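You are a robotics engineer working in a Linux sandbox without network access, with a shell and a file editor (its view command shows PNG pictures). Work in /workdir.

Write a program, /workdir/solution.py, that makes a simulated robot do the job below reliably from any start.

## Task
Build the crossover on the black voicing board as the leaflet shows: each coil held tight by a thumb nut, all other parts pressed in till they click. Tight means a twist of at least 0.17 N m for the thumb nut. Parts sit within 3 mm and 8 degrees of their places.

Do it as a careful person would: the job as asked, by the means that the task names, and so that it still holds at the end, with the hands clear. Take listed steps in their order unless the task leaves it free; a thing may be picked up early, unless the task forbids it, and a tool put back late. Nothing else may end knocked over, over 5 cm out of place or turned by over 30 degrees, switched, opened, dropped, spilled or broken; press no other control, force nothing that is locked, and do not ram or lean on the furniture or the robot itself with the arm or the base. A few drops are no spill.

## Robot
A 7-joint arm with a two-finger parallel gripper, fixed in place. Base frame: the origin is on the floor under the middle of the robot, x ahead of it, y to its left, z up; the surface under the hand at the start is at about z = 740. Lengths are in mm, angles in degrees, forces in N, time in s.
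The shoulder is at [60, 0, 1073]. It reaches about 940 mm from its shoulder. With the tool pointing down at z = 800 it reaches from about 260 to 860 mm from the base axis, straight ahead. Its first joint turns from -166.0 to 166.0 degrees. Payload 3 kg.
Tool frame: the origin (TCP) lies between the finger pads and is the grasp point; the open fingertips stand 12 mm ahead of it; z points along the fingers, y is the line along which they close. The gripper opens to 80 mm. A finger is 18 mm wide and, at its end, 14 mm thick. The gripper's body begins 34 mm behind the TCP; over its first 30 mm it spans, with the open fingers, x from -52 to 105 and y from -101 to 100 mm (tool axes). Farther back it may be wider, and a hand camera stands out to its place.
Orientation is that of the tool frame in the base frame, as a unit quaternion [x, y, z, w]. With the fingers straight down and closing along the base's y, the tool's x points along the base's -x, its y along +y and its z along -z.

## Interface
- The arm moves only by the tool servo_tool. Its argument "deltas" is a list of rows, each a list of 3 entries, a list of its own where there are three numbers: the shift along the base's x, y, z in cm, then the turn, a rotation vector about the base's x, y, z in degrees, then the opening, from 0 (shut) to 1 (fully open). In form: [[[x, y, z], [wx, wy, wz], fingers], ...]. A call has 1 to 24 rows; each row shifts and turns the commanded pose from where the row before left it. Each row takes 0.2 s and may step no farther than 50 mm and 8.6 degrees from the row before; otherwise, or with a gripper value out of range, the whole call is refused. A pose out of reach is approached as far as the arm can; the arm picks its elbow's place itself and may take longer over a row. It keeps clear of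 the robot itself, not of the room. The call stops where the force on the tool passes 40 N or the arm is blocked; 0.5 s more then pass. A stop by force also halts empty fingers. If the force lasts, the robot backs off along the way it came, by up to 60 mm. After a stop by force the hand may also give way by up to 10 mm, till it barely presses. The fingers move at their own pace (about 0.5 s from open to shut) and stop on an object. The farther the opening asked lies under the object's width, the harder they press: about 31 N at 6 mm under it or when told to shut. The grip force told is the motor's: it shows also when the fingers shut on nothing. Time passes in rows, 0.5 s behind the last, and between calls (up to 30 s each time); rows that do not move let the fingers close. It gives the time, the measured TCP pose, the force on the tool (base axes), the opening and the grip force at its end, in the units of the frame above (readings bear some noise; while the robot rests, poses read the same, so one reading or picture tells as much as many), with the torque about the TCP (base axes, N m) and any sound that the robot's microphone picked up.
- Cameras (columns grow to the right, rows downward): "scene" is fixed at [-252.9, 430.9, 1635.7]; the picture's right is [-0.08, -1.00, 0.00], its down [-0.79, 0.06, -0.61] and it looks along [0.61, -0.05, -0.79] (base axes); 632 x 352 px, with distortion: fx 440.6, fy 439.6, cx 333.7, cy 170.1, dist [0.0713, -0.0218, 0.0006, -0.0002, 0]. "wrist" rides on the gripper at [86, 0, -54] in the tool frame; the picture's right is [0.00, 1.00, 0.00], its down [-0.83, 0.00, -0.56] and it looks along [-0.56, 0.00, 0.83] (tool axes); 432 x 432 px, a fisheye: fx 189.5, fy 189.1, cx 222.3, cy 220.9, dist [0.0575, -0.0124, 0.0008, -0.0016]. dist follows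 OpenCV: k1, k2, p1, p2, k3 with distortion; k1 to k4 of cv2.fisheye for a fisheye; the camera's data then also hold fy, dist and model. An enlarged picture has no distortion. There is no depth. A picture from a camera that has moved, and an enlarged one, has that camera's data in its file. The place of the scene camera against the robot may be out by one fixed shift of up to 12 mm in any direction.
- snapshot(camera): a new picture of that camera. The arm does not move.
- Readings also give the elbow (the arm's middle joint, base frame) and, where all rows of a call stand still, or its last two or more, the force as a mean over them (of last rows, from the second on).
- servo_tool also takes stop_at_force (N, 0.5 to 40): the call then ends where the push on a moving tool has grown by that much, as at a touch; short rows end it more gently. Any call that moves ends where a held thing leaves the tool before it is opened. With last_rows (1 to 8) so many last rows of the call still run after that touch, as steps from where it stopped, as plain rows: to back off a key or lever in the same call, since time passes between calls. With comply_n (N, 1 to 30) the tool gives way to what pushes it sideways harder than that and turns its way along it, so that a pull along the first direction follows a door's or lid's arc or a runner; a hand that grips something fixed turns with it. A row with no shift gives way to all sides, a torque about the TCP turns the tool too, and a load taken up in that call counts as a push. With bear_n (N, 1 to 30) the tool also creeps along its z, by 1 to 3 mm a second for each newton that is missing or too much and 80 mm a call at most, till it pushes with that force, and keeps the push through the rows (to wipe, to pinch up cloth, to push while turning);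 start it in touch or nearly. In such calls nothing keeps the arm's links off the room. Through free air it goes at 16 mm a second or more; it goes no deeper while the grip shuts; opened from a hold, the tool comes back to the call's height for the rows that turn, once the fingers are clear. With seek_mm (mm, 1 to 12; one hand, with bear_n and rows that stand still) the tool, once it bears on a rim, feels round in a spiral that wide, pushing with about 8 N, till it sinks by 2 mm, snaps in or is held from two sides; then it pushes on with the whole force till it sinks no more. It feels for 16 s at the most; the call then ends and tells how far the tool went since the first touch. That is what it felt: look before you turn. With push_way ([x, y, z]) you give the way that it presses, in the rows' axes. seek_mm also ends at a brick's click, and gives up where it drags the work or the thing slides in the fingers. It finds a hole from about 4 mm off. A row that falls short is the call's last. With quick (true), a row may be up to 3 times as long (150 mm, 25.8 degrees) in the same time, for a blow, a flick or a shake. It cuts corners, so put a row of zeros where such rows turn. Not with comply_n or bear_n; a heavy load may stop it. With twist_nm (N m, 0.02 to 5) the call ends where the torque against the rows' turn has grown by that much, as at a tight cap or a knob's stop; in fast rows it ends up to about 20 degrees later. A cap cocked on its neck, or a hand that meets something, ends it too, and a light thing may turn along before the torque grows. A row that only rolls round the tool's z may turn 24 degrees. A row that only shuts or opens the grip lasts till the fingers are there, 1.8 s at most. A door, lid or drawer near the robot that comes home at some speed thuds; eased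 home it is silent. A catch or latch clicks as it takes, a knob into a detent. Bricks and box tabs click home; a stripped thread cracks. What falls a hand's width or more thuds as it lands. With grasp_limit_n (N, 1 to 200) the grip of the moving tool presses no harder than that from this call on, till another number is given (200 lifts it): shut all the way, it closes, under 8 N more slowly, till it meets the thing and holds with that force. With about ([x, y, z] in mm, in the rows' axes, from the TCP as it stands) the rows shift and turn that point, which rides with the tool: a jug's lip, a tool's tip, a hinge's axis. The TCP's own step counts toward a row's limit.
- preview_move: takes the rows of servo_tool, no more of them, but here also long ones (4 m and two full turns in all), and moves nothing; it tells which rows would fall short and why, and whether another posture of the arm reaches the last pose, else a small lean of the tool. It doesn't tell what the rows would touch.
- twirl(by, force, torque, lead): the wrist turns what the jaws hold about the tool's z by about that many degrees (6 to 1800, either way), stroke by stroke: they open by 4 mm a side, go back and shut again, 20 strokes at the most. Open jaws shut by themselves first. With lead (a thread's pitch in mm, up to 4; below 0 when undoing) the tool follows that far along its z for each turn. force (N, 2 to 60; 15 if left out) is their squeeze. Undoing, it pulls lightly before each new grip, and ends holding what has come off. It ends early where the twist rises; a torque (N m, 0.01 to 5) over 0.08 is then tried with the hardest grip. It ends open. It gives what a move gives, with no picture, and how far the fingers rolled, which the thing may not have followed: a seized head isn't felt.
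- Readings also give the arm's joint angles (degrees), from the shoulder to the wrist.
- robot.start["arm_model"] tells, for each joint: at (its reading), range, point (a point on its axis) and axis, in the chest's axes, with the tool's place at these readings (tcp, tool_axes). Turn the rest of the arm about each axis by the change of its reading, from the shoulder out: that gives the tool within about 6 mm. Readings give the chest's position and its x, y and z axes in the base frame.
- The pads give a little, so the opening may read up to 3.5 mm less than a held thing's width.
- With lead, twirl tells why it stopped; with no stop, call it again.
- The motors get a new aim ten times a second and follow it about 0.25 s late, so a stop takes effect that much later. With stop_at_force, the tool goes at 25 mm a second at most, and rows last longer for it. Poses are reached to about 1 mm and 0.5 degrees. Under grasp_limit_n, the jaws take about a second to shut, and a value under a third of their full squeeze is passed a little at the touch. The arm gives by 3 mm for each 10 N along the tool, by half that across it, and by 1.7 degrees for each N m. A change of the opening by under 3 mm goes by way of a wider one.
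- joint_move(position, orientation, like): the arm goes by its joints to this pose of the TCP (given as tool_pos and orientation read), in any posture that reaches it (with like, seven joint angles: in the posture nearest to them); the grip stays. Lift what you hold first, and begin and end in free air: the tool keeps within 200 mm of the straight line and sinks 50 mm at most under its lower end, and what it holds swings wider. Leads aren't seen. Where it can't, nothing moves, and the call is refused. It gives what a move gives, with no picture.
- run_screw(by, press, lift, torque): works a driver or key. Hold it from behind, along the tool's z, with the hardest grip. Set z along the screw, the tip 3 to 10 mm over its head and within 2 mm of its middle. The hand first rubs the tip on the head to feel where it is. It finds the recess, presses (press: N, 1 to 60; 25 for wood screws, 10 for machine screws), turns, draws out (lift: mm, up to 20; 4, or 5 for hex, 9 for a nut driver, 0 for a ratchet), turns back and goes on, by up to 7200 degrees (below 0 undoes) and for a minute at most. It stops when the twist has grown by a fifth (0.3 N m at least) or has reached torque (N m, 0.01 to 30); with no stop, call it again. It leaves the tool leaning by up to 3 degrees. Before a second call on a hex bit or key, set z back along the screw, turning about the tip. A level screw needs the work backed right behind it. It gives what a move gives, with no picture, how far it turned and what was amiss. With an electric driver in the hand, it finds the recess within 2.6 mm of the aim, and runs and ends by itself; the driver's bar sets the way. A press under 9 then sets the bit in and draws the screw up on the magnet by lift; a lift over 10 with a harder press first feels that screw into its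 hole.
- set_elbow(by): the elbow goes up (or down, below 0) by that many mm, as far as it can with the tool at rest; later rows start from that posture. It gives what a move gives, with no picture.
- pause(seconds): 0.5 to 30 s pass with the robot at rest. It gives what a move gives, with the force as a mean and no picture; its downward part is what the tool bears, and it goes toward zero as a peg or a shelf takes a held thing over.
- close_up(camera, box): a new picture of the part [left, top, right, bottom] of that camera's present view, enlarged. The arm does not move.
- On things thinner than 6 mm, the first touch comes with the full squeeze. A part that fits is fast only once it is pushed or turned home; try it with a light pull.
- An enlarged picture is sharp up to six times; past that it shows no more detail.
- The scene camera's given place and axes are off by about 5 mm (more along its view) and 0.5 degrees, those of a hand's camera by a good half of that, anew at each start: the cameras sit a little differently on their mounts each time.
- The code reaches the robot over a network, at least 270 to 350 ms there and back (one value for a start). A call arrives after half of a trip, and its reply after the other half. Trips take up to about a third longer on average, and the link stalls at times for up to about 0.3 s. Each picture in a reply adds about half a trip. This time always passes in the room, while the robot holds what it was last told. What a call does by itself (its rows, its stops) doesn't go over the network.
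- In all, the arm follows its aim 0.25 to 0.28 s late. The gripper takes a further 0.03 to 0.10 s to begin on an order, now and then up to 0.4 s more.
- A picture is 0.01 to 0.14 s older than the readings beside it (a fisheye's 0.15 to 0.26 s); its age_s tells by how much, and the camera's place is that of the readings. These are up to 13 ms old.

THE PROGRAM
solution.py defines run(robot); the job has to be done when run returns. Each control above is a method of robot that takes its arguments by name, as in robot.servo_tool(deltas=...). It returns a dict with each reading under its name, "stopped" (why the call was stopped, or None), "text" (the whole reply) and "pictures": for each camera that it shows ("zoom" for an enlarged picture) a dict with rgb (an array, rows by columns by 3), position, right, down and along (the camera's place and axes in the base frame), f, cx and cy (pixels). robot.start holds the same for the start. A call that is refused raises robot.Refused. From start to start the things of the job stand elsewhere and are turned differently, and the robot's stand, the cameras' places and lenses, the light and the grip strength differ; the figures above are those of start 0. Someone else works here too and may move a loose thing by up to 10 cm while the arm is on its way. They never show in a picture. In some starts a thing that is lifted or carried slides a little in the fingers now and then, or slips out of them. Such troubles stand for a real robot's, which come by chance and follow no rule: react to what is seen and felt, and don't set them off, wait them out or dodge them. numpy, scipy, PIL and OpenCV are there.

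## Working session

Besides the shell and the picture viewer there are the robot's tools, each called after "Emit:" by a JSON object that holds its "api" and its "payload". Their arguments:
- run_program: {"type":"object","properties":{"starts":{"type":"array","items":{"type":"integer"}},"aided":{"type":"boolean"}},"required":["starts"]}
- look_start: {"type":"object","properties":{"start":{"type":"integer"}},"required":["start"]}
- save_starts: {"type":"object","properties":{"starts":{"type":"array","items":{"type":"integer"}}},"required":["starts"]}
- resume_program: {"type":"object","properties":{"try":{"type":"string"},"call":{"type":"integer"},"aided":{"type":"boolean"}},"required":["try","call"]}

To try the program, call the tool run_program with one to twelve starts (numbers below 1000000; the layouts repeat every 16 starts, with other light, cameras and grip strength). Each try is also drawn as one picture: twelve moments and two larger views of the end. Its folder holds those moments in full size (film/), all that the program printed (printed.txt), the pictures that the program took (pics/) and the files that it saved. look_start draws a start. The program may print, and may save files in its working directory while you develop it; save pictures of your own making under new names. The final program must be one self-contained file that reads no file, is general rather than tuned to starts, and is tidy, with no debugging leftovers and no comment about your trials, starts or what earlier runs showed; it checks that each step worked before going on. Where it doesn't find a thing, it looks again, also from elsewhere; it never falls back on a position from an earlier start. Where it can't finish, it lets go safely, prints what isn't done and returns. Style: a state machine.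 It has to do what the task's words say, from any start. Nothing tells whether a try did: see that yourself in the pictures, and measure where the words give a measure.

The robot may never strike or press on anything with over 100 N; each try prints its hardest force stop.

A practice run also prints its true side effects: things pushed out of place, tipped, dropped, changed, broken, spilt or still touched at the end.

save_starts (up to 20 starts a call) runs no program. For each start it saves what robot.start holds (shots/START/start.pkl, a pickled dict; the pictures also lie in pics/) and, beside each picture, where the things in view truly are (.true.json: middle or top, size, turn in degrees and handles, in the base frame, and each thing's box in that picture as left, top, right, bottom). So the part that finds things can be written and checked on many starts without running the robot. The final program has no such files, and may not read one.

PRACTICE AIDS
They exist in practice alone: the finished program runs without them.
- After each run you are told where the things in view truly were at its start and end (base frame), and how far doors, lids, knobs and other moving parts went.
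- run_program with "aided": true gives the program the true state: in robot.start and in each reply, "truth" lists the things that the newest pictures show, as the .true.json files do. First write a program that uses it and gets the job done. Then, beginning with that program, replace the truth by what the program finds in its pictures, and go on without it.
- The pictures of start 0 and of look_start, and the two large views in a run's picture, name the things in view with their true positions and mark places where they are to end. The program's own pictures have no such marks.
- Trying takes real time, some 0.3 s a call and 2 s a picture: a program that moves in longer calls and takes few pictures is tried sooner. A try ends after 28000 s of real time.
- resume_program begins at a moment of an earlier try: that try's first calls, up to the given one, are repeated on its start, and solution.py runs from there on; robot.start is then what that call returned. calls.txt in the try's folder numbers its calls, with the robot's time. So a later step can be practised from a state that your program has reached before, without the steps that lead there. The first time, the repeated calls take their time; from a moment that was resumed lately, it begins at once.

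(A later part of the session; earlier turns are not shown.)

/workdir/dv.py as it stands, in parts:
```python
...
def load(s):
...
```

```bash
cd /workdir && grep -B3 -A22 Traceback runs/028_start13/log.txt | cut -c1-200; awk '/C3: the/{f=1} f' runs/028_start36/log.txt | cut -c1-200 | head -60
```

```text
    locate round capacitor 0.55 [263.1 -36.6   9.3] yaw -68 tilt 90 TRUE [0.5 0.1 1.2] yaw -180 tilt 90 2s
> find_legs t=1658 j3=-12
    legs 0.29 [265.1   6.3   9.4] yaw 68 tilt 89 x [ 0.29 -0.68  0.67] TRUE [  5.  -42.9   1.1] yaw 44 tilt 90
Traceback (most recent call last):
  File "solution.py", line 1752, in g
    try: r = f(self)
             ~^^^^^^
  File "solution.py", line 1496, in plan
    for self.way in islice(ways, 14):
                    ~~~~~~^^^^^^^^^^
  File "solution.py", line 1165, in ways_aside
    yield from islice(self.ways(now, np.reshape(ready, (-1, 4, 4))), 3)
  File "solution.py", line 1123, in ways
    goal, grip = np.unravel_index(batch, totals.shape)
    ^^^^^^^^^^
ValueError: not enough values to unpack (expected 2, got 1)
plan: not enough values to unpack (expected 2, got 1)
> recover t=1684 j3=-34
> look_around t=1694 j3=-36
    unwound [-69. -15.  -2. 146.  -0.  48.  36.] 
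    scan [85, 86] round c 0.61, round c 0.51 1s
> inspect t=1711 j3=7
    scan [87, 88] round c 0.60, round c 0.56 1s
    locate round capacitor 0.45 [263.4 -37.    9.3] yaw 112 tilt 90 TRUE [6.7 3.1 1.2] yaw -0 tilt 90 2s
    locate round capacitor 0.51 [265.3   5.8   9.3] yaw 67 tilt 90 TRUE [  4.8 -42.4   1.2] yaw 45 tilt 90 2s
> find_legs t=1726 j3=18
C3: the yellow capacitor is in place
> inspect t=2269 j3=6
    scan [94, 95] round c 0.64, round c 0.51 1s
    locate round capacitor 0.60 [318.3 -41.9   9.3] yaw -4 tilt 90 TRUE [-0.2  0.  -0.2] yaw 180 tilt 90 2s
> find_legs t=2285 j3=-20
    legs 0.41 [318.2 -41.5   9.2] yaw -4 tilt 90 x [-0.06 -0.99  0.16] TRUE [-0.1 -0.3 -0.1] yaw 180 tilt 90
    unwound [-26. -15.   1. 146.   0.  49.  45.] 
    way fit 25.0 [-0.  0.  6.] [ 466.  -26. -301.   22.   14.  -35.] [ 522.   -1. -284.  172.   -8.  -52.] 1s
> pick t=2313 j3=1
    w 24.3 grip [-0.23  0.    7.21]
      servo 24 [38.09 18.74 56.64] [ 22.3  -0.5 -18.6] F [-0.3, 1.5, -0.3] w 24.3  SHORT 
      servo 7 [36.49 18.64 56.34] [ 21.8  -0.3 -18.8] F [0.5, -0.8, 0.4] w 24.3  SHORT 
    hand 98 0.64 [-0.82  0.    0.58] [ 0.  4. -0.] TRUE [-0.5 -1.   1.3] yaw -178 tilt 22 | expected TRUE [-0.8 -0.8  0.3] yaw -178 tilt 22
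> insert t=2342 j3=-72
      servo 6 [ 7.81 10.04 61.36] [ 12.4  -1.  -16.3] F [0.0, 0.2, 0.1] w 24.3  SHORT 
      servo 5 [ 6.61  9.84 61.26] [ 12.   -0.7 -15.9] F [-0.4, 0.3, -0.9] w 24.3  SHORT 
      servo 5 [ 4.91  9.64 61.46] [ 11.6  -0.4 -16.1] F [-0.4, 0.2, -0.7] w 24.3  SHORT 
insert: the hand did not get to its place
> recover t=2349 j3=-73
> set_down t=2351 j3=-75
      servo 8 [ 0.25  0.64 -0.05] [-0.3  4.   0.1] F [-0.6, 0.7, 0.2] w 24.3   row 5: FORCE
> inspect t=2367 j3=-67
    unwound [-36. -15.  10. 146.   4.  49. -25.] 
    scan [99, 100] round c 0.58, round c 0.54, round c 0.14 1s
    locate round capacitor 0.58 [319.1 -42.4   9.3] yaw -4 tilt 90 TRUE [-0.1 -0.4 -0.2] yaw 180 tilt 90 2s
> find_legs t=2387 j3=16
    unwound [-26. -15.   0. 146.   0.  49. -96.] 
    legs 0.38 [319. -42.   9.] yaw -4 tilt 90 x [-0.06 -0.99  0.16] TRUE [ 0.1 -0.8  0.1] yaw 179 tilt 90
    unwound [-25. -15.  -0. 146.  -0.  49.  45.] 
    way fit 25.0 [-0.  0.  6.] [ 466.  -26. -301.   22.   14.  -34.] [ 522.   -1. -284.  172.   -8.  -52.] 1s
> pick t=2418 j3=-0
    w 24.2 grip [-0.42  0.    5.69]
      servo 24 [ 37.46 -10.87  55.61] [ 22.4  -0.3 -18.6] F [0.6, -0.4, 0.1] w 23.9  SHORT 
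      servo 7 [ 35.16 -10.47  55.61] [ 21.5   0.2 -18.3] F [0.2, 0.4, -1.1] w 23.9  SHORT 
    hand 103 0.58 [0. 0. 0.] [-0. -0.  0.] TRUE [-0.3 -0.7 -0. ] yaw -180 tilt 21 | expected 
> insert t=2440 j3=-70
      servo 5 [ 7.46 -7.94 61.41] [ 14.1   1.1 -15.9] F [-0.1, 0.1, -0.1] w 23.9  SHORT 
      servo 5 [ 6.36 -7.14 61.41] [ 13.7   1.4 -16. ] F [-0.3, 0.1, 0.0] w 23.9  SHORT 
      servo 4 [ 5.26 -8.23 62.01] [ 13.3   1.6 -16. ] F [0.0, -0.2, 0.2] w 23.9  SHORT 
insert: the hand did not get to its place
> recover t=2447 j3=-71
> set_down t=2449 j3=-73
      servo 8 [0.52 0.37 2.4 ] [-0.1  0.3 -0.1] F [-0.2, 0.0, -0.3] w 23.9   row 5: FORCE
> inspect t=2468 j3=-67
    unwound [-37. -16.  11. 146.   4.  48. -25.] 
    scan [104, 105] round c 0.61, round c 0.48 1s
    locate round capacitor 0.59 [319.7 -39.    9.3] yaw -3 tilt 90 TRUE [ 0.4  0.1 -0.2] yaw -180 tilt 90 2s
> find_legs t=2489 j3=19
    unwound [-28. -15.   2. 146.   0.  49. -71.] 
    legs 0.34 [319.6 -38.5   9. ] yaw -4 tilt 91 x [-0.07 -0.99  0.16] TRUE [ 0.5 -0.3  0.1] yaw -179 tilt 90
    unwound [-25. -15.  -1. 146.   0.  49.  45.] 
    way fit 25.0 [-4. -0.  2.] [ 474.  -26. -302.  202.   20.  -50.] [ 532.   -1. -289.  172.    5.   37.] 1s
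> pick t=2522 j3=-1
      servo 22 [ 480.1 -198.9  872.3] F [-0.5, -0.4, 0.4] w 35.2  SHORT 
      servo 19 [ 480.3 -198.5  871.9] F [-1.6, -0.3, -0.6] w 35.2  SHORT 
      servo 19 [ 480.2 -198.5  871.9] F [-0.1, 0.6, -0.3] w 35.2  SHORT 
      servo 19 [ 481.  -197.9  870.7] F [0.0, -0.4, 0.1] w 35.2  SHORT 
      servo 18 [ 481.4 -196.9  870.6] F [-0.1, -0.4, 0.4] w 35.2  SHORT 
pick: the hand did not get to its place
> recover t=2536 j3=-78
```

```bash
cd /workdir && grep -n -i 'short\|reach' runs/028_start40/calls.txt | head -5 | cut -c1-300; sed -n 800,806p runs/028_start40/calls.txt | cut -c1-300; python3 - <<'E'
import pickle,numpy as np
d=pickle.load(open('shots/0/start.pkl','rb')); m=d['arm_model']
print(m if not isinstance(m,dict) else '\n'.join(f'{k}: {v}' for k,v in m.items()))
E
for s in 12 13 14 15 33 34 36 39 40 41 42 43; do echo "== $s"; grep -B0 'way \|SHORT' runs/028_start$s/log.txt | awk '/way /{if(w&&(n||big))print n+0,w; w=$0;n=0; big=0; split($0,a,"["); m=length(a); for(i=m-1;i<=m;i++){gsub(/\].*/,"",a[i]); split(a[i],b," "); if(b[5]*b[5]+b[6]*b[6]>600||b[4]>150||b[4]<-60)big=1}} /SHORT/{n++} END{if(n||big)print n,w}' | cut -c1-190 | uniq | head -12; done
```

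```text
800 2662.1 s servo_tool
801 2664.7 s servo_tool
802 2665.9 s servo_tool
803 2667.3 s servo_tool
804 2668.5 s servo_tool
805 2669.8 s servo_tool
806 2671.1 s servo_tool
at: [32.74, -41.36, 0.8, 151.79, 0.57, 69.6, 33.15]
range: [[-164.0, 164.0], [-99.0, 99.0], [-164.0, 164.0], [6.0, 174.0], [-164.0, 164.0], [-33.0, 179.0], [-209.0, 119.0]]
point: [[60.0, 0.0, 0.0], [60.0, 0.0, 0.0], [-115.6, -112.9, 237.2], [-64.2, -78.5, 291.7], [260.8, 134.7, 234.9], [260.8, 134.7, 234.9], [334.4, 182.8, 127.9]]
axis: [[0.0, 0.0, 1.0], [-0.5409, 0.8411, 0.0], [-0.5558, -0.3574, 0.7506], [-0.5496, 0.8353, -0.0092], [0.7846, 0.5124, -0.3491], [-0.5468, 0.8373, 0.0], [-0.0005, -0.0003, -1.0]]
slides: [False, False, False, False, False, False, False]
tcp: [334.4, 182.8, 27.9]
tool_axes: [[-1.0, 0.0, 0.0005], [0.0, 1.0, -0.0003], [-0.0005, -0.0003, -1.0]]
== 12
0     way fit 56.0 [-0.  0.  4.] [ 814.   82. -317.  175.   -1.  -15.] [ 650.   69. -299.   21.   -5.   14.] 2s
1     way fit 24.3 [-0. -0.  8.] [ 475.   82. -318.    8.    0.   -0.] [ 603.   56. -281.  -11.    0.   -0.] 2s
0     way aside [ 405. -100.    3.] yaw -165 tilt 90 20.0 [ 0. -0. 18.] [ 662.   41. -302.  -16.   -9.  -29.] [ 509.   14. -303.  -44.   42.   43.] 15s
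0     way fit 20.0 [-4. -0. 10.] [ 494.   16. -304.  135.  -43.  -42.] [ 572.   68. -285.   67.   28.  -12.] 2s
0     way fit 25.0 [ 4. -0. 18.] [ 557.   32. -299.  -78.   50.   10.] [ 539.   48. -272.  117.   33.   17.] 1s
4     way fit 25.0 [ 4. -0. 12.] [ 525.   31. -301.  152.  -22.  -42.] [ 536.   48. -277.   99.   44.    7.] 1s
0     way fit 25.0 [ 4.  0. 12.] [ 525.   31. -301.  153.  -22.  -42.] [ 536.   48. -277.   99.   44.    7.] 1s
== 13
0     refused joint_move it found no way there; nothing moved
0     way fit 16.0 [-0. -0.  2.] [ 740.  -72. -303.  -62.   -0.    0.] [ 577.  -47. -292.   92.    0.   -0.] 2s
0     for self.way in islice(ways, 14):
0     way fit 25.0 [-4. -0.  8.] [ 658.  -72. -298.  -86.   52.    3.] [ 668.  -58. -284.  142.   23.   30.] 1s
0     way fit 25.0 [-4. -0.  6.] [ 500.  -75. -314.  -57.   43.   28.] [ 596.  -59. -286.    2.    2.  -37.] 1s
== 14
0     way fit 25.0 [-0.  0.  6.] [ 495.   21. -301.  142.   23.   28.] [ 540.   43. -285.  185.    4.  -52.] 1s
0     way fit 25.0 [ 4.  0. 20.] [ 444.   17. -312.  133.  -37.  -35.] [ 484.   42. -270.   84.   37.   -4.] 1s
== 15
0     way fit 25.0 [ 0. -0. 12.] [ 491.  -25. -312.  -65.   47.   22.] [ 460.    5. -280.   -5.   -4.  -45.] 1s
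0     way fit 25.0 [ 0.  0. 12.] [ 491.  -25. -312.  -65.   48.   22.] [ 460.    5. -280.   -7.   -5.  -45.] 1s
== 33
0     way fit 12.0 [-0. -0.  8.] [ 782.   83. -319.  -98.    0.    0.] [ 566.   49. -297.   87.    0.   -0.] 1s
0     way fit 22.0 [-0. -0. 14.] [ 803.   33. -308. -111.   14.   -5.] [ 634.   68. -290.  -22.    6.   14.] 1s
0     way fit 56.0 [-0.  0.  6.] [ 854.   78. -315.  177.   -2.  -30.] [ 724.   62. -297.  118.  -27.  -14.] 1s
0     way fit 25.0 [-4. -0. -0.] [ 632.   25. -302.  220.   38.  -45.] [ 631.   44. -290.    7.    4.  -30.] 1s
== 34
0     way fit 12.0 [-0. -0.  8.] [ 329.   66. -319.  -76.   -0.    0.] [ 420.   36. -297.   99.    0.   -0.] 1s
0     way fit 25.0 [-4. -0.  6.] [ 525.   18. -299.  -32.   28.   43.] [ 493.   31. -286.   32.   20.  -32.] 1s
== 36
1     way fit 24.3 [-0. -0.  8.] [ 570.   41. -318.   53.    0.   -0.] [ 570.   23. -274.  127.    0.   -0.] 1s
1     way fit 24.3 [-0. -0.  8.] [ 486.   37. -318.   55.    0.   -0.] [ 530.    8. -281.   22.    0.   -0.] 1s
5     way fit 25.0 [-0.  0.  6.] [ 466.  -26. -301.   22.   14.  -35.] [ 522.   -1. -284.  172.   -8.  -52.] 1s
5     way fit 25.0 [-0.  0.  6.] [ 466.  -26. -301.   22.   14.  -34.] [ 522.   -1. -284.  172.   -8.  -52.] 1s
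5     way fit 25.0 [-4. -0.  2.] [ 474.  -26. -302.  202.   20.  -50.] [ 532.   -1. -289.  172.    5.   37.] 1s
5     way fit 25.0 [-4.  0.  2.] [ 474.  -26. -302.  202.   20.  -50.] [ 532.   -1. -289.  172.    5.   37.] 1s
4     way fit 25.0 [-0.  0.  8.] [ 468.  -26. -300.   22.   14.  -36.] [ 521.   -1. -283.  175.   -5.  -52.] 1s
5     way fit 25.0 [-0.  0.  6.] [ 473.  -26. -301.   22.   14.  -36.] [ 522.   -1. -284.  172.   -8.  -52.] 1s
4     way fit 25.0 [-0.  0.  6.] [ 470.  -26. -301.   22.   15.  -36.] [ 523.   -1. -284.  169.  -10.  -51.] 1s
5     way fit 25.0 [-4.  0.  2.] [ 472.  -25. -302.  202.   20.  -50.] [ 530.   -1. -289.  133.   27.   26.] 1s
0     way fit 25.0 [-4.  0.  2.] [ 472.  -25. -302.  201.   20.  -50.] [ 530.   -1. -289.  133.   27.   26.] 1s
0     way fit 25.0 [ 4. -0. 16.] [ 512.  -18. -299.   -8.    8.   51.] [ 473.   -1. -273.  160.   13.   35.] 1s
== 39
== 40
0     way fit 56.0 [-0.  0. 10.] [ 852.   76. -313.  136.  -26.  -27.] [ 677.   64. -295.  101.  -37.   -7.] 2s
0     way fit 56.0 [-4. -0. 12.] [ 850.   76. -309.  147.  -24.  -38.] [ 672.   64. -291.  176.   -3.  -45.] 2s
6     way fit 25.0 [-4. -0.  2.] [ 570.   26. -302.  202.   22.  -55.] [ 580.   44. -289.   -8.   -4.  -30.] 2s
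5     way fit 25.0 [-4.  0. -0.] [ 571.   26. -303.  202.   22.  -55.] [ 581.   44. -291.   -8.   -4.  -30.] 1s
6     way fit 25.0 [-4.  0. 12.] [ 559.   26. -300.   22.   15.  -36.] [ 578.   44. -278.  171.   -8.  -52.] 1s
6     way fit 25.0 [-4. -0. -0.] [ 571.   26. -303.  202.   22.  -55.] [ 581.   44. -291.   -8.   -4.  -30.] 1s
6     way fit 25.0 [-4.  0. -0.] [ 571.   26. -303.  202.   23.  -56.] [ 581.   44. -291.   -8.   -4.  -30.] 1s
6     way fit 25.0 [-4. -0. -0.] [ 571.   26. -303.  202.   22.  -55.] [ 581.   44. -291.   -8.   -4.  -30.] 1s
5     way fit 25.0 [-4.  0. -0.] [ 571.   26. -303.  202.   23.  -55.] [ 581.   44. -291.   -8.   -4.  -30.] 1s
5     way fit 25.0 [-4. -0. -0.] [ 571.   26. -303.  202.   22.  -55.] [ 581.   44. -291.   -8.   -4.  -30.] 1s
7     way fit 25.0 [-4.  0.  2.] [ 569.   26. -302.  202.   22.  -55.] [ 580.   44. -289.   -8.   -4.  -30.] 2s
5     way fit 25.0 [-4.  0. -0.] [ 571.   26. -303.  202.   22.  -55.] [ 581.   44. -291.   -8.   -4.  -30.] 1s
== 41
0     way fit 14.0 [ 0. -0. 12.] [ 317.   19. -310.  162.    2.    7.] [ 562.   76. -292.   59.    6.   -4.] 2s
0     way fit 56.0 [-0.  0.  2.] [ 787.   84. -318.  171.   -1.   -7.] [ 604.   71. -300.   19.   -2.    7.] 1s
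1     way fit 24.3 [-0. -0.  8.] [ 510.   88. -318.   20.    0.   -0.] [ 604.   71. -274.  139.    0.   -0.] 1s
== 42
0     way fit 12.0 [-4. -0. 10.] [ 251.  -29. -317.   61.  -26.   14.] [ 378.  -60. -295.  105.  -29.   -8.] 1s
4     way fit 25.0 [-4. -0. 10.] [ 491.  -80. -301.   11.    7.  -37.] [ 454.  -64. -279.  166.  -13.  -51.] 1s
0     way fit 25.0 [-4. -0. 12.] [ 489.  -80. -299.   11.    7.  -36.] [ 454.  -64. -278.  148.  -28.  -44.] 1s
== 43
0     way fit 22.0 [ 0. -0. 14.] [ 789.   40. -308.    9.    2.  -15.] [ 581.   47. -290.  178.    1.   15.] 1s
0     way fit 25.0 [-8. -0. 10.] [ 598.   34. -302.  -49.  -22.  -19.] [ 691.   48. -277.  186.    6.  -60.] 1s
0     way fit 25.0 [ 0. -0.  8.] [ 651.   33. -302.  -79.   50.   10.] [ 631.   48. -282.  -12.   -8.  -37.] 1s
```

```bash
cd /workdir && for s in 12 36; do grep -h 'twirl\|tighten\|check\|nut is in' runs/028_start$s/log.txt | awk '/tighten t/{f=1} f' | head -52 | cut -c1-170; echo; done
```

```text
> tighten t=802 j3=3
      twirl 720 720.0 [ 0.28 -0.16  9.56]  TRUE [-0.6 -0.1  4.5] yaw 53 tilt 0 
      twirl 720 720.0 [-0.02  0.14  8.76]  TRUE [-0.6 -0.1  2.5] yaw 52 tilt 0 
      twirl 720 720.0 [-0.22  0.04  7.06]  TRUE [-0.6 -0.1  0.5] yaw 50 tilt 0 
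      twirl 720 720.0 [-0.02 -0.46  8.06]  TRUE [-0.6 -0.1  0.5] yaw 31 tilt 0 
      twirl 720 720.0 [-0.82  0.04  9.06]  TRUE [-0.6 -0.1  0.5] yaw 29 tilt 0 
tighten: the thumb nut is not tight yet
    check 68 0.62 0.0 TRUE [-0.6 -0.1  0.5] yaw -31 tilt 0
> tighten t=1089 j3=19
      twirl 720 564.0 [-0.42 -0.66 11.06]  TRUE [-0.6 -0.1  0.5] yaw 25 tilt 0 the twist at the wrist rose to the torque asked for
    check 69 0.60 -1.0 TRUE [-0.6 -0.1  0.5] yaw -35 tilt 0
L1: the thumb nut is in place
    check 73 0.68 5.5 TRUE [-0.2  0.   6.5] yaw 101 tilt 0
> tighten t=1206 j3=23
      twirl 720 720.0 [-0.32  0.62 11.16]  TRUE [-0.2  0.   4.5] yaw -164 tilt 0 
      twirl 720 720.0 [-0.22  0.32  8.96]  TRUE [-0.2  0.   2.5] yaw -165 tilt 0 
      twirl 720 720.0 [-0.02 -0.18  7.36]  TRUE [-0.2  0.   0.5] yaw -165 tilt 0 
      twirl 720 720.0 [-0.02 -0.08 10.06]  TRUE [-0.2  0.   0.5] yaw 166 tilt 0 
      twirl 720 720.0 [-0.12  0.12  7.76]  TRUE [-0.2  0.   0.5] yaw 164 tilt 0 
tighten: the thumb nut is not tight yet
    check 74 0.67 -1.5 TRUE [-0.2  0.   0.5] yaw 74 tilt 0
> tighten t=1498 j3=24
      twirl 720 452.0 [-0.32  0.22  9.86]  TRUE [-0.2  0.   0.5] yaw 161 tilt 0 the twist at the wrist rose to the torque asked for
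    check 75 0.73 -1.0 TRUE [-0.2  0.   0.5] yaw 71 tilt 0
L2: the thumb nut is in place
    check 79 0.66 4.0 TRUE [-0.2  0.8  6.5] yaw -159 tilt 0
> tighten t=1627 j3=2
      twirl 720 720.0 [-0.34  0.49  8.66]  TRUE [-0.2  0.8  4.5] yaw -159 tilt 0 
      twirl 720 720.0 [0.36 0.09 6.66]  TRUE [-0.2  0.8  2.5] yaw -158 tilt 0 
      twirl 720 720.0 [ 0.16 -0.01  7.86]  TRUE [-0.2  0.8  0.5] yaw -156 tilt 0 
      twirl 720 701.0 [ 0.76 -0.21  9.36]  TRUE [-0.2  0.8  0.5] yaw -177 tilt 0 
      twirl 720 720.0 [-0.14  0.19 10.26]  TRUE [-0.2  0.8  0.5] yaw 179 tilt 0 
tighten: the thumb nut is not tight yet
    check 80 0.65 -2.0 TRUE [-0.2  0.8  0.5] yaw 179 tilt 0
> tighten t=1914 j3=2
      twirl 720 720.0 [-1.04  0.89  9.56]  TRUE [-0.2  0.8  0.5] yaw 175 tilt 0 
      twirl 720 720.0 [-0.94 -0.41  9.76]  TRUE [-0.2  0.8  0.5] yaw 173 tilt 0 
      twirl 720 720.0 [ 0.16 -0.21  8.96]  TRUE [-0.2  0.8  0.5] yaw 172 tilt 0 
      twirl 720 720.0 [ 0.26  0.79 10.96]  TRUE [-0.2  0.8  0.5] yaw 172 tilt 0 
      twirl 720 720.0 [ 1.16 -1.21  9.16]  TRUE [-0.2  0.8  0.5] yaw 171 tilt 0 
tighten: the thumb nut is not tight yet
    check 81 0.73 0.0 TRUE [-0.2  0.8  0.5] yaw 171 tilt 0
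> tighten t=2204 j3=-26
      twirl 720 720.0 [ 0.66 -1.51 11.66]  TRUE [-0.2  0.8  0.5] yaw 170 tilt 0 
      twirl 720 555.0 [0.16 0.19 9.46]  TRUE [-0.2  0.8  0.5] yaw 170 tilt 0 the twist at the wrist rose to the torque asked for
    check 82 0.67 -1.0 TRUE [-0.2  0.8  0.5] yaw 170 tilt 0
L3: the thumb nut is in place
    check 112 0.79 0.5 TRUE [ 0.4 -0.5  1. ] yaw -180 tilt 0
    check 116 0.70 -1.0 TRUE [-0.8  0.3  1. ] yaw -180 tilt 0
    check 120 0.76 1.5 TRUE [-0.1 -0.4  0.5] yaw -180 tilt 0
    check 124 0.55 0.5 TRUE [140.7 -50.4 -13. ] yaw -92 tilt 90
    check 154 0.53 0.0 TRUE [1.4 0.2 1. ] yaw -180 tilt 4

> tighten t=809 j3=24
      twirl 720 720.0 [-0.19 -0.8  10.9 ]  TRUE [0.4 0.1 4.1] yaw 144 tilt 0 
      twirl 720 720.0 [ 0.11 -0.4   8.5 ]  TRUE [0.4 0.1 2.1] yaw 143 tilt 0 
      twirl 720 720.0 [-0.29 -0.3   7.1 ]  TRUE [0.4 0.1 0.1] yaw 143 tilt 0 
      twirl 720 720.0 [0.31 0.2  9.4 ]  TRUE [0.4 0.1 0.1] yaw 125 tilt 0 
      twirl 720 720.0 [0.41 0.5  8.3 ]  TRUE [0.4 0.1 0.1] yaw 120 tilt 0 
tighten: the thumb nut is not tight yet
    check 68 0.61 -1.5 TRUE [0.4 0.1 0.1] yaw -30 tilt 0
> tighten t=1088 j3=-32
      twirl 720 720.0 [ 0.11 -0.3   9.7 ]  TRUE [0.4 0.1 0.1] yaw 118 tilt 0 
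      twirl 720 661.0 [ 0.31 -0.6   9.4 ]  TRUE [0.4 0.1 0.1] yaw 117 tilt 0 
      twirl 720 720.0 [-0.29  0.5   9.1 ]  TRUE [0.4 0.1 0.1] yaw 116 tilt 0 
      twirl 720 720.0 [ 0.11 -1.5   9.  ]  TRUE [0.4 0.1 0.1] yaw 115 tilt 0 
      twirl 720 720.0 [-0.29  1.4   8.7 ]  TRUE [0.4 0.1 0.1] yaw 114 tilt 0 
tighten: the thumb nut is not tight yet
    check 69 0.59 0.5 TRUE [0.4 0.1 0.1] yaw -36 tilt 0
> tighten t=1382 j3=-9
      twirl 720 720.0 [-0.09 -0.2   8.6 ]  TRUE [0.4 0.1 0.1] yaw 114 tilt 0 
      twirl 720 414.0 [ 0.21 -0.1   8.5 ]  TRUE [0.4 0.1 0.1] yaw 115 tilt 0 the twist at the wrist rose to the torque asked for
    check 70 0.61 -0.5 TRUE [0.4 0.1 0.1] yaw -35 tilt 0
L1: the thumb nut is in place
    check 74 0.63 5.5 TRUE [0.4 0.  6.1] yaw 70 tilt 0
> tighten t=1538 j3=-5
      twirl 720 720.0 [-0.08 -0.3  11.  ]  TRUE [0.4 0.  4.1] yaw 135 tilt 0 
      twirl 720 720.0 [-0.08 -0.    9.5 ]  TRUE [0.4 0.  2.1] yaw 135 tilt 0 
      twirl 720 720.0 [ 0.22 -0.    8.8 ]  TRUE [0.4 0.  0.1] yaw 135 tilt 0 
      twirl 720 259.0 [ 0.72 -0.5   8.6 ]  TRUE [0.4 0.  0.1] yaw 108 tilt 0 the twist at the wrist rose to the torque asked for
    check 75 0.67 -2.0 TRUE [0.4 0.  0.1] yaw 48 tilt 0
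L2: the thumb nut is in place
    check 79 0.68 6.5 TRUE [ 0.4 -0.1  6.1] yaw 105 tilt 0
> tighten t=1780 j3=-4
      twirl 720 720.0 [-0.25 -0.6  12.1 ]  TRUE [ 0.4 -0.1  4.1] yaw 134 tilt 0 
      twirl 720 720.0 [0.45 0.4  9.7 ]  TRUE [ 0.4 -0.1  2.1] yaw 131 tilt 0 
      twirl 720 720.0 [0.15 0.2  8.1 ]  TRUE [ 0.4 -0.1  0.1] yaw 127 tilt 0 
      twirl 720 720.0 [-0.75 -0.9  10.7 ]  TRUE [ 0.4 -0.1  0.1] yaw 111 tilt 0 
      twirl 720 720.0 [0.25 1.3  9.2 ]  TRUE [ 0.4 -0.1  0.1] yaw 108 tilt 0 
tighten: the thumb nut is not tight yet
    check 80 0.75 -1.5 TRUE [ 0.4 -0.1  0.1] yaw 78 tilt 0
> tighten t=2045 j3=-34
      twirl 720 285.0 [ 0.45 -0.7   9.1 ]  TRUE [ 0.4 -0.1  0.1] yaw 108 tilt 0 the twist at the wrist rose to the torque asked for
    check 81 0.66 -1.0 TRUE [ 0.4 -0.1  0.1] yaw 78 tilt 0
L3: the thumb nut is in place
    check 85 0.77 -0.5 TRUE [0.3 0.1 1.6] yaw 180 tilt 1
    check 89 0.68 1.5 TRUE [0.3 0.  0.6] yaw 180 tilt 0
    check 93 0.73 0.0 TRUE [ 0.3 -0.1  0.1] yaw 180 tilt 1
    check 142 0.54 -0.5 TRUE [ 0.4 -0.1  1.6] yaw 180 tilt 3
    check 148 0.53 0.5 TRUE [ 0.4 59.9  1.6] yaw 180 tilt 3
```

```bash
cd /workdir && awk '/L3: the thumb nut/{f=1} /C1: the/{f=0} f' runs/028_start12/log.txt | cut -c1-200
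```

```text
L3: the thumb nut is in place
> inspect t=2344 j3=14
    scan [83, 84] blue ca 0.69, red cap 0.66, yellow  0.64, round c 0.57 1s
    locate red capacitor 0.66 [243.  75.  13.] yaw -180 tilt 0 TRUE [-0.2  0.3 -0. ] yaw 180 tilt 0 0s
> find_legs t=2358 j3=14
    way fit 42.0 [-0. -0.  2.] [ 613.   37. -300.    8.   -0.    0.] [ 576.   69. -289.  -24.    0.   -0.] 3s
> pick t=2358 j3=14
    w 41.4 grip [ 0.34 -0.    1.46]
      servo 23 [235.57  30.58  38.1 ] [0.2 0.  0.3] F [-1.3, 1.8, 1.3] w 0.0   row 9: the held thing left the tool
carry: stopped in row 9: the held thing left the tool; the commanded pose is now the measured one
> recover t=2377 j3=4
> survey t=2380 j3=5
    unwound [ 91. -15.  -0. 146.  -0.  49. -53.] 
    unwound [ 44. -15.   1. 146.  -0.  49. -55.] 
    scan [85, 86, 87, 88, 89, 90, 91, 92] red cap 0.72, blue ca 0.66, yellow  0.63, round c 0.63, round c 0.62, red cap 0.24, yellow  0.22 7s
> inspect t=2438 j3=-8
    scan [93, 94] red cap 0.69, red cap 0.20 2s
    locate red capacitor 0.76 [207.8 136.2  -2. ] yaw 69 tilt 0 TRUE [-0.4 -0.2  7. ] yaw -0 tilt 180 0s
    locate red capacitor 0.70 [207.8 136.2  -1.6] yaw 69 tilt 0 TRUE [-0.5 -0.2  6.6] yaw -0 tilt 180 13s
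> find_legs t=2459 j3=18
    unwound [ 40. -15.   0. 146.   1.  49. -71.] 
    way fit 20.0 [-0. -0.  2.] [ 670.   41. -315.  -16.    0.   -0.] [ 576.   69. -289.   66.    0.   -0.] 2s
> pick t=2481 j3=0
    w 19.5 grip [ 0.05 -0.    1.86]
    hand 95 0.73 [0. 0. 0.] [0. 0. 0.] TRUE [0.4 0.3 8.3] yaw 0 tilt 180 | expected 
> insert t=2502 j3=17
      servo 8 bear_n=8 seek_mm=4 [-1.57  0.94 -0.3 ] [ 0.2 -0.2 -0.9] F [-0.03, -0.2, 7.66] w 19.5   
      servo 8 bear_n=8 seek_mm=4 [-1.78  1.43 -0.3 ] [ 0.3 -0.1 -0.2] F [-0.1, -0.04, 7.7] w 19.5   
      servo 8 bear_n=15 [-1.78  1.43 -0.5 ] [ 0.3 -0.1 -0.2] F [-2.73, -2.08, 14.56] w 19.5   
    hand 96 0.77 [0. 0. 0.] [0. 0. 0.] TRUE [-0.1 -0.3  8. ] yaw 0 tilt 180 | expected 
> insert t=2549 j3=19
      servo 7 [ 0.2   0.02 -0.4 ] [-0.4  0.  -0.2] F [0.1, 0.0, 0.0] w 19.5   row 7: FORCE
      servo 8 bear_n=8 seek_mm=6 [-5.74  1.57 -0.6 ] [-0.1  0.  -0.1] F [0.08, -0.32, 7.64] w 19.4   
      servo 8 bear_n=8 seek_mm=6 [-12.46   3.04  -0.3 ] [-0.1  0.  -0.2] F [0.01, -0.28, 7.69] w 19.3   
      servo 8 bear_n=15 [-12.46   3.18  -0.3 ] [-0.  -0.1 -0.2] F [-1.46, -3.05, 14.3] w 19.3   
    hand 97 0.77 [0. 0. 0.] [0. 0. 0.] TRUE [-0.3  0.6  7.3] yaw 0 tilt 180 | expected 
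> insert t=2600 j3=21
      servo 8 bear_n=8 seek_mm=8 [-6.73  0.72 -0.2 ] [ 0.1 -0.  -0.1] F [0.01, -0.33, 7.63] w 19.7   
      servo 8 bear_n=8 seek_mm=8 [-13.31   2.19  -0.2 ] [-0.  -0.1 -0.1] F [0.04, -0.26, 7.76] w 19.7   
      servo 8 bear_n=15 [-13.31   2.33  -0.2 ] [ 0.1 -0.  -0.1] F [-3.15, -2.13, 14.2] w 19.7   
insert: the red capacitor does not go in
> recover t=2648 j3=21
> set_down t=2650 j3=22
      servo 7 [-0.72  0.18 -0.5 ] [ 0.2 -0.1 -0.1] F [-0.7, -0.6, 0.7] w 19.2   row 5: FORCE
> inspect t=2664 j3=-0
    scan [98, 99] red cap 0.72, red cap 0.15 2s
    locate red capacitor 0.74 [207.2 135.5  -2. ] yaw 69 tilt 0 TRUE [0.2 0.5 7. ] yaw 0 tilt 180 0s
    locate red capacitor 0.69 [207.2 135.5  -2.1] yaw 69 tilt 179 TRUE [0.2 0.5 0. ] yaw 0 tilt 180 14s
> find_legs t=2676 j3=14
    way fit 20.0 [-0. -0.  2.] [ 670.   41. -315.  -17.    0.   -0.] [ 576.   69. -289.   66.    0.   -0.] 2s
> pick t=2676 j3=14
    w 19.3 grip [-0.5  -0.    2.46]
    hand 100 0.78 [0. 0. 0.] [0. 0. 0.] TRUE [-0.5 -0.   8.2] yaw 1 tilt 180 | expected 
> insert t=2714 j3=21
      servo 8 bear_n=8 seek_mm=4 [-0.63  1.86 -0.3 ] [ 0.1 -0.1 -1.2] F [-0.1, -0.17, 7.6] w 19.5   
      servo 8 bear_n=8 seek_mm=4 [-1.76  2.85 -0.3 ] [ 0.2 -0.2 -0.6] F [-0.09, -0.23, 7.69] w 19.5   
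      servo 8 bear_n=15 [-1.69  2.92 -0.3 ] [ 0.2 -0.  -0.1] F [-2.67, -1.18, 14.0] w 19.5   
    hand 101 0.79 [0. 0. 0.] [0. 0. 0.] TRUE [-0.1 -0.4  7.5] yaw 0 tilt 180 | expected 
> insert t=2763 j3=23
      servo 8 bear_n=8 seek_mm=6 [-6.71  0.44 -0.2 ] [ 0.2 -0.  -0.1] F [0.03, -0.37, 7.66] w 19.7   
      servo 8 bear_n=8 seek_mm=6 [-13.28   2.05   0.  ] [ 0.2 -0.  -0.1] F [-0.09, -0.35, 7.72] w 19.7   
      servo 8 bear_n=15 [-13.36   2.27   0.  ] [ 0.2 -0.2 -0.1] F [-1.97, -2.04, 14.13] w 19.7   
    hand 102 0.76 [0. 0. 0.] [0. 0. 0.] TRUE [-0.2  0.2  8.3] yaw 0 tilt 180 | expected 
> insert t=2812 j3=24
      servo 7 [-1.61  0.16 -0.1 ] [-0.3  0.  -0.1] F [-0.9, 0.5, -0.1] w 19.6   row 7: FORCE
      servo 8 bear_n=8 seek_mm=8 [-7.2   1.92 -0.3 ] [-0.3  0.  -0.1] F [0.12, -0.31, 7.73] w 19.8   
      servo 8 bear_n=8 seek_mm=8 [-13.57   3.61  -0.3 ] [-0.2  0.  -0.1] F [0.02, -0.21, 7.69] w 19.2   
      servo 8 bear_n=15 [-13.57   3.75  -0.3 ] [-0.2  0.  -0.1] F [-2.88, -2.24, 13.8] w 19.2   
insert: the red capacitor does not go in
> recover t=2861 j3=23
> set_down t=2863 j3=24
      servo 8 [ 0.19  0.56 -0.2 ] [ 0.  -0.5  0.3] F [-0.3, 0.2, 0.5] w 19.3   row 6: FORCE
> inspect t=2879 j3=2
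    scan [103, 104] red cap 0.71 2s
    locate red capacitor 0.67 [207.6 136.4  -2. ] yaw 70 tilt 180 TRUE [-0.3 -0.4  1. ] yaw -1 tilt 179 0s
> find_legs t=2891 j3=28
    unwound [ 40. -15.   1. 146.   0.  49. -95.] 
    legs 0.36 [207.3 136.2  -2. ] yaw 70 tilt 179 x [0.91 0.41 0.  ] TRUE [ 0.1 -0.2  1. ] yaw -0 tilt 179
    unwound [ 37. -15.   3. 146.   1.  49.  44.] 
    way aside [ 405. -100.    3.] yaw -165 tilt 90 20.0 [ 0. -0. 18.] [ 662.   41. -302.  -16.   -9.  -29.] [ 509.   14. -303.  -44.   42.   43.] 15s
> pick t=2927 j3=3
    w 19.2 grip [ 0.23 -0.   18.18]
> set_down t=2959 j3=-21
      servo 8 [-0.07  0.13  0.72] [-0.2 -0.3  0. ] F [0.4, -0.2, 1.5] w 19.2   row 5: FORCE
> inspect t=2975 j3=19
    unwound [ 15. -15.  -1. 146.  -0.  49.  44.] 
    scan [107, 108] red cap 0.75, red cap 0.19 2s
    locate red capacitor 0.74 [405.7 -99.7   3. ] yaw 15 tilt 90 TRUE [ 0.1 -0.3  0.5] yaw 180 tilt 90 0s
    locate red capacitor 0.19 [404.7 -90.3 -11.2] yaw 105 tilt 115 TRUE [ 7.1 -7.1 13.2] yaw 89 tilt 90 14s
> find_legs t=2993 j3=15
    unwound [ 15. -15.   0. 146.   0.  49. -45.] 
    legs 0.39 [405.7 -99.7   2.9] yaw 22 tilt 90 x [ 0. -0.  1.] TRUE [ 0.2 -0.4  0.6] yaw 173 tilt 90
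    way fit 20.0 [-4. -0. 10.] [ 494.   16. -304.  135.  -43.  -42.] [ 572.   68. -285.   67.   28.  -12.] 2s
> pick t=3027 j3=9
    w 19.5 grip [-4.4  -0.    9.76]
    hand 111 0.76 [0. 0. 0.] [0. 0. 0.] TRUE [ 0.8 -0.1  0.5] yaw -180 tilt 0 | expected 
> insert t=3050 j3=58
      servo 6 [-0.46  0.18  5.39] [0.2 0.1 0.1] F [0.7, -0.1, -0.5] w 19.5   row 5: FORCE
      servo 8 bear_n=8 seek_mm=4 [-0.53 -0.04  0.69] [ 0.3 -0.2 -0.3] F [-0.43, 1.06, 6.57] w 19.8 snap  row 8: it sank and bears again, or is held from two sides
    check 112 0.79 0.5 TRUE [ 0.4 -0.5  1. ] yaw -180 tilt 0
```

```bash
cd /workdir && awk '/HIGH: the/{f=1} /L1: the/{f=0} f' runs/028_start40/log.txt | cut -c1-220; awk '/C2: the/{f=1} /C3: the/{f=0} f' runs/028_start40/log.txt | cut -c1-220
```

```text
HIGH: the terminal block is in place
> inspect t=490 j3=7
    scan [42, 43] cream c 0.58 1s
    locate cream coil 0.58 [-328.8  153.3   -5. ] yaw 47 tilt 0 TRUE [-0.3 -0.5  0.8] yaw 73 tilt 0 0s
    way fit 56.0 [-0.  0. 10.] [ 852.   76. -313.  136.  -26.  -27.] [ 677.   64. -295.  101.  -37.   -7.] 2s
> pick t=503 j3=2
    w 55.5 grip [ 0.4  -0.    9.97]
      servo 18 [-165.81   58.33   57.5 ] [ 0.4  0.5 40.7] F [0.3, 1.6, 1.4] w 0.2   row 7: the held thing left the tool
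carry: stopped in row 7: the held thing left the tool; the commanded pose is now the measured one
> recover t=529 j3=-2
> survey t=533 j3=-0
    scan [44, 45, 46, 47, 48, 49, 50, 51] orange  0.78, thumb n 0.72, blue ca 0.67, cream c 0.65, yellow  0.65, red cap 0.64, thumb n 0.62, thumb n 0.60, grey co 0.57, round c 0.53, grey co 0.39, cream c 0.27, yellow  0.
> inspect t=576 j3=-18
    unwound [ 15. -15.   0. 146.   0.  49. -54.] 
    scan [52, 53]  2s
    locate cream coil 0.13 [-109.6   59.7   -3.6] yaw 3 tilt 153 TRUE [-215.2   94.5   -0.6] yaw 114 tilt 0 3s
inspect: the cream coil is not where it seemed to be
> recover t=625 j3=35
> look_around t=633 j3=36
    unwound [ 61. -15.   2. 146.   1.  49. -70.] 
    scan [54, 55] orange  0.72 8s
> inspect t=653 j3=14
    scan [56, 57] cream c 0.80, grey co 0.23 3s
    locate cream coil 0.69 [-324.5  154.5   -5. ] yaw 43 tilt 0 TRUE [-0.3 -0.3  0.8] yaw 74 tilt 0 0s
    unwound [  75.  -15.    2.  146.    0.   49. -135.] 
    way fit 56.0 [-4. -0. 12.] [ 850.   76. -309.  147.  -24.  -38.] [ 672.   64. -291.  176.   -3.  -45.] 2s
> pick t=689 j3=2
    w 55.0 grip [-3.89  0.   11.61]
    hand 58 0.73 [0. 0. 0.] [0. 0. 0.] TRUE [-0.1 -0.2  0.9] yaw 75 tilt 0 | expected 
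> insert t=715 j3=-46
      servo 22 [ 0.67 -0.33 21.5 ] [ 0.  -0.   0.1] F [-0.8, 2.1, -2.1] w 55.0   row 13: FORCE
      servo 8 bear_n=8 seek_mm=4 [-0.46 -0.61  0.1 ] [ 0.2  0.  -0.4] F [-1.7, 1.64, 3.67] w 55.4   row 8: it sank and bears again, or is held from two sides
    check 59 0.81 0.0 TRUE [-0.3 -0.1  0.8] yaw 76 tilt 0
C2: the blue capacitor is in place
> inspect t=2101 j3=28
    scan [92, 93] yellow  0.68, round c 0.64, round c 0.50 1s
    locate yellow capacitor 0.66 [311.   22.2   7.5] yaw -179 tilt 0 TRUE [-0.6  0.1  0.8] yaw 179 tilt 0 0s
> find_legs t=2118 j3=17
    way fit 26.0 [-0. -0.  4.] [ 638.   26. -304.   19.   -0.    0.] [ 579.   51. -293.   -6.    0.   -0.] 2s
> pick t=2118 j3=17
    w 25.5 grip [ 0.38 -0.    4.27]
      servo 21 [206.53  70.15  38.5 ] [0.1 0.1 0.6] F [-1.5, 2.9, -0.3] w 0.1   row 8: the held thing left the tool
carry: stopped in row 8: the held thing left the tool; the commanded pose is now the measured one
> recover t=2138 j3=8
> survey t=2141 j3=8
    unwound [ 82. -15.   2. 146.   0.  49. -54.] 
    unwound [ 39. -15.   0. 146.   0.  48. -54.] 
    scan [94, 95, 96, 97, 98, 99, 100, 101] yellow  0.66, round c 0.52, round c 0.25 8s
> inspect t=2202 j3=-6
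    scan [102, 103] yellow  0.65, round c 0.58, round c 0.48 2s
    locate yellow capacitor 0.64 [310.7  22.6   7.5] yaw 179 tilt 180 TRUE [ 0.4  0.5 -6.2] yaw -179 tilt 0 0s
> find_legs t=2224 j3=13
    legs 0.01 [310.7  22.7   7.3] yaw 180 tilt 180 x [-0.7   0.71 -0.  ] TRUE [ 0.4  0.4 -6.1] yaw -180 tilt 0
    unwound [ 26. -15.   0. 146.   0.  48. -68.] 
    legs 0.00 [311.1  22.6   7.5] yaw 180 tilt 0 x [-0.7   0.71  0.  ] TRUE [0.  0.5 0.8] yaw -180 tilt 0
    legs 0.01 [310.9  22.5   7.8] yaw -179 tilt 180 x [-0.72  0.7   0.  ] TRUE [ 0.2  0.6 -6.5] yaw 179 tilt 0
find_legs: the legs of the yellow capacitor are not to be seen
> recover t=2276 j3=9
> look_around t=2279 j3=9
    unwound [ 30. -15.   0. 146.   0.  49.  44.] 
    scan [110, 111] yellow  0.65, round c 0.63, round c 0.53 2s
> inspect t=2303 j3=-5
    scan [112, 113] round c 0.59, round c 0.46, yellow  0.41, yellow  0.25 1s
    locate yellow capacitor 0.41 [310.7  22.6   7.5] yaw 180 tilt 0 TRUE [0.4 0.5 0.8] yaw -180 tilt 0 10s
    locate yellow capacitor 0.19 [323.   21.8   4.2] yaw -9 tilt 132 TRUE [-9.3  0.8 -1.8] yaw 9 tilt 0 10s
> find_legs t=2318 j3=10
    way fit 26.0 [-0. -0.  4.] [ 638.   26. -304.   18.   -0.    0.] [ 579.   51. -293.   -6.    0.   -0.] 2s
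> pick t=2318 j3=10
    w 25.6 grip [-0.27 -0.    4.37]
    hand 114 0.62 [0. 0. 0.] [0. 0. 0.] TRUE [ 0.3 -0.2  0.8] yaw -180 tilt 2 | expected 
> insert t=2361 j3=-5
      servo 6 [-0.25  0.    7.3 ] [-0.1  0.  -0.2] F [-0.4, -1.1, 0.2] w 25.5   row 3: FORCE
      servo 8 bear_n=8 seek_mm=4 [-0.46  0.08 -0.2 ] [-0.3  0.2  0.1] F [-0.06, -2.81, 7.02] w 25.5 snap  row 8: it sank and bears again, or is held from two sides
    check 115 0.74 -0.5 TRUE [-0.5  0.4  0.8] yaw -180 tilt 1
```

```bash
cd /workdir && for s in 12 13 14 15 33 34 36 39 40 41 42 43; do echo -n "$s: "; grep -B1 'in place' runs/028_start$s/log.txt | grep -v '^--' | paste - - | awk '{ if (match($0,/tilt [0-9]+/)) { t=substr($0,RSTART+5,RLENGTH-5); if (t>1 && t<45) { match($0,/TRUE.*tilt [0-9]+/); printf "%s %s | ", $(NF-6), substr($0,RSTART,RLENGTH)} } }'; echo; done; grep -h 'check' runs/028_start*/log.txt | awk '{print $3}' | sort -n | head -8 | tr '\n' ' '; echo;  grep -h ' hand ' runs/028_start*/log.txt | grep -v '\[-\?0. \+-\?0. \+-\?0.\] \[' | cut -c1-170
```

```text
12: C5: TRUE [1.4 0.2 1. ] yaw -180 tilt 4 | 
13: 
14: 
15: R3: TRUE [-0.4  0.3  1.2] yaw 180 tilt 2 | C2: TRUE [0.6 0.3 0.7] yaw 180 tilt 2 | 
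33: 
34: 
36: R2: TRUE [ 0.3 -0.   1.1] yaw 180 tilt 2 | C4: TRUE [ 0.4 -0.1  1.6] yaw 180 tilt 3 | C5: TRUE [ 0.4 59.9  1.6] yaw 180 tilt 3 | 
39: 
40: R3: TRUE [0.3 0.2 1.8] yaw -180 tilt 3 | 
41: 
42: 
43: 
0.33 0.43 0.44 0.44 0.44 0.44 0.45 0.46 
pick: the hand did not get to its place
    hand 153 0.47 [ 0.62 -0.5   0.78] [-0. -3.  0.] TRUE [2.  0.2 0.7] yaw -179 tilt 2 | expected TRUE [ 1.6  0.6 -0.3] yaw -179 tilt 2
    hand 70 0.57 [-1.69  0.5  -0.63] [0. 0. 0.] TRUE [0.9 1.3 0.3] yaw 156 tilt 0 | expected TRUE [ 0.5 -0.4  0.9] yaw 156 tilt 0
    hand 75 0.74 [-0.82  0.   -1.26] [ 0.  1. -0.] TRUE [ 0.1 -0.3 -0.7] yaw 179 tilt 0 | expected TRUE [0.1 0.4 0.5] yaw 179 tilt 0
    hand 89 0.72 [-3.7   0.    2.56] [ 0.  1. -0.] TRUE [ 0.1 -0.1  4.7] yaw -176 tilt 1 | expected TRUE [ 0.1 -0.3  0.2] yaw -176 tilt 1
    hand 20 0.51 [-1.   0.  -0.5] [0. 1. 0.] TRUE [ 0.  -0.3  0.5] yaw -0 tilt 0 | expected TRUE [-1.1 -0.3  0.7] yaw -0 tilt 0
    hand 24 0.48 [-0.59  0.5  -0.81] [0. 0. 0.] TRUE [-0.2  0.8  0.2] yaw -180 tilt 0 | expected TRUE [-0.8  0.3  1. ] yaw -180 tilt 0
    hand 56 0.49 [-1.69 -0.5  -0.62] [-0.  2.  0.] TRUE [-0.6 -0.9 -0.2] yaw 11 tilt 0 | expected TRUE [-0.1  0.9  0.4] yaw 11 tilt 0
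    hand 61 0.52 [-0.19  0.   -1.1 ] [-0.  2.  0.] TRUE [ 0.   0.2 -0.6] yaw -131 tilt 1 | expected TRUE [-0.1  0.2  0.5] yaw -131 tilt 1
    hand 72 0.78 [-1.39  0.   -0.28] [0. 1. 0.] TRUE [-0.  -0.3 -0.3] yaw -180 tilt 0 | expected TRUE [-0.  1.  0.] yaw -180 tilt 0
    hand 76 0.65 [-0.97 -0.   -0.56] [-0.  1.  0.] TRUE [0.6 0.  0.1] yaw 180 tilt 0 | expected TRUE [-0.3  0.   0.6] yaw 180 tilt 0
    hand 90 0.48 [0.3 0.5 0.4] [-0. -6. -0.] TRUE [ 0.6 -1.  -0.9] yaw -2 tilt 2 | expected TRUE [ 0.1 -0.6 -1.3] yaw -2 tilt 2
    hand 60 0.50 [-1.01  0.   -0.48] [0. 2. 0.] TRUE [-0.1 -0.6 -0. ] yaw -176 tilt 0 | expected TRUE [-0.1  0.4  0.5] yaw -176 tilt 0
    hand 28 0.43 [ 1.1  -1.   -0.19] [-0.  2. -0.] TRUE [ 0.2 -1.  -0. ] yaw 180 tilt 1 | expected TRUE [1.3 0.  0.1] yaw 180 tilt 1
    hand 24 0.45 [ 0.3 -0.   0.4] [ 0.  3. -0.] TRUE [0.2 0.3 1.5] yaw -180 tilt 0 | expected TRUE [0.4 0.3 1. ] yaw -180 tilt 0
    hand 98 0.64 [-0.82  0.    0.58] [ 0.  4. -0.] TRUE [-0.5 -1.   1.3] yaw -178 tilt 22 | expected TRUE [-0.8 -0.8  0.3] yaw -178 tilt 22
insert: the hand did not get to its place
insert: the hand did not get to its place
pick: the hand did not get to its place
pick: the hand did not get to its place
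    hand 120 0.63 [-0.93 -0.    1.28] [0. 5. 0.] TRUE [-0.4 -1.8  1.6] yaw -179 tilt 23 | expected TRUE [-0.6 -1.1  0.1] yaw -179 tilt 23
insert: the hand did not get to its place
insert: the hand did not get to its place
    hand 130 0.61 [-1.76  0.    1.84] [ 0.  5. -0.] TRUE [ 0.  -1.   2.6] yaw -172 tilt 18 | expected TRUE [-0.4 -0.3  0.1] yaw -172 tilt 18
insert: the hand did not get to its place
pick: the hand did not get to its place
    hand 56 0.54 [-0.59 -0.   -0.81] [ 0.  1. -0.] TRUE [0.5 0.8 0.2] yaw -102 tilt 0 | expected TRUE [0.2 0.3 1. ] yaw -102 tilt 0
    hand 89 0.53 [-0.55  0.   -0.83] [ 0. -1. -0.] TRUE [ -0.9  58.6 -22.9] yaw -0 tilt 0 | expected TRUE [ -1.4  58.9 -22.1] yaw -0 tilt 0
pick: the hand did not get to its place
pick: the hand did not get to its place
    hand 136 0.61 [-2.2  0.5  0.4] [-0.  3. -0.] TRUE [-21.4  63.5 -48.9] yaw -163 tilt 0 | expected TRUE [-22.1  62.7 -50.8] yaw -163 tilt 0
insert: the hand did not get to its place
pick: the hand did not get to its place
pick: the hand did not get to its place
pick: the hand did not get to its place
pick: the hand did not get to its place
pick: the hand did not get to its place
pick: the hand did not get to its place
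pick: the hand did not get to its place
pick: the hand did not get to its place
pick: the hand did not get to its place
pick: the hand did not get to its place
pick: the hand did not get to its place
pick: the hand did not get to its place
pick: the hand did not get to its place
    hand 20 0.39 [ 1.71 -0.5   0.58] [-0.  5. -0.] TRUE [ 3.7 -0.3  1.6] yaw -1 tilt 0 | expected TRUE [5.4 0.2 1. ] yaw -1 tilt 0
    hand 21 0.41 [ 2.51  0.5  -3.27] [-0. 12. -0.] TRUE [2.  0.3 1.3] yaw 0 tilt 13 | expected TRUE [ 4.8 -0.2  4.3] yaw 0 tilt 13
    hand 102 0.65 [-3.59 -0.    1.84] [-0.  1.  0.] TRUE [-17.   41.8 -49.7] yaw 11 tilt 1 | expected TRUE [-18.3  41.9 -53.5] yaw 11 tilt 1
insert: the hand did not get to its place
    hand 109 0.72 [-3.79 -0.    3.29] [ 0.  5. -0.] TRUE [ -0.8  59.6 -17.3] yaw 0 tilt 1 | expected TRUE [ -0.3  59.9 -22.4] yaw 0 tilt 1
    hand 90 0.66 [-4.43  0.5   2.37] [ 0.  2. -0.] TRUE [166.6 -59.3 -33.8] yaw -91 tilt 90 | expected TRUE [167.1 -59.2 -38.8] yaw -91 tilt 90
```

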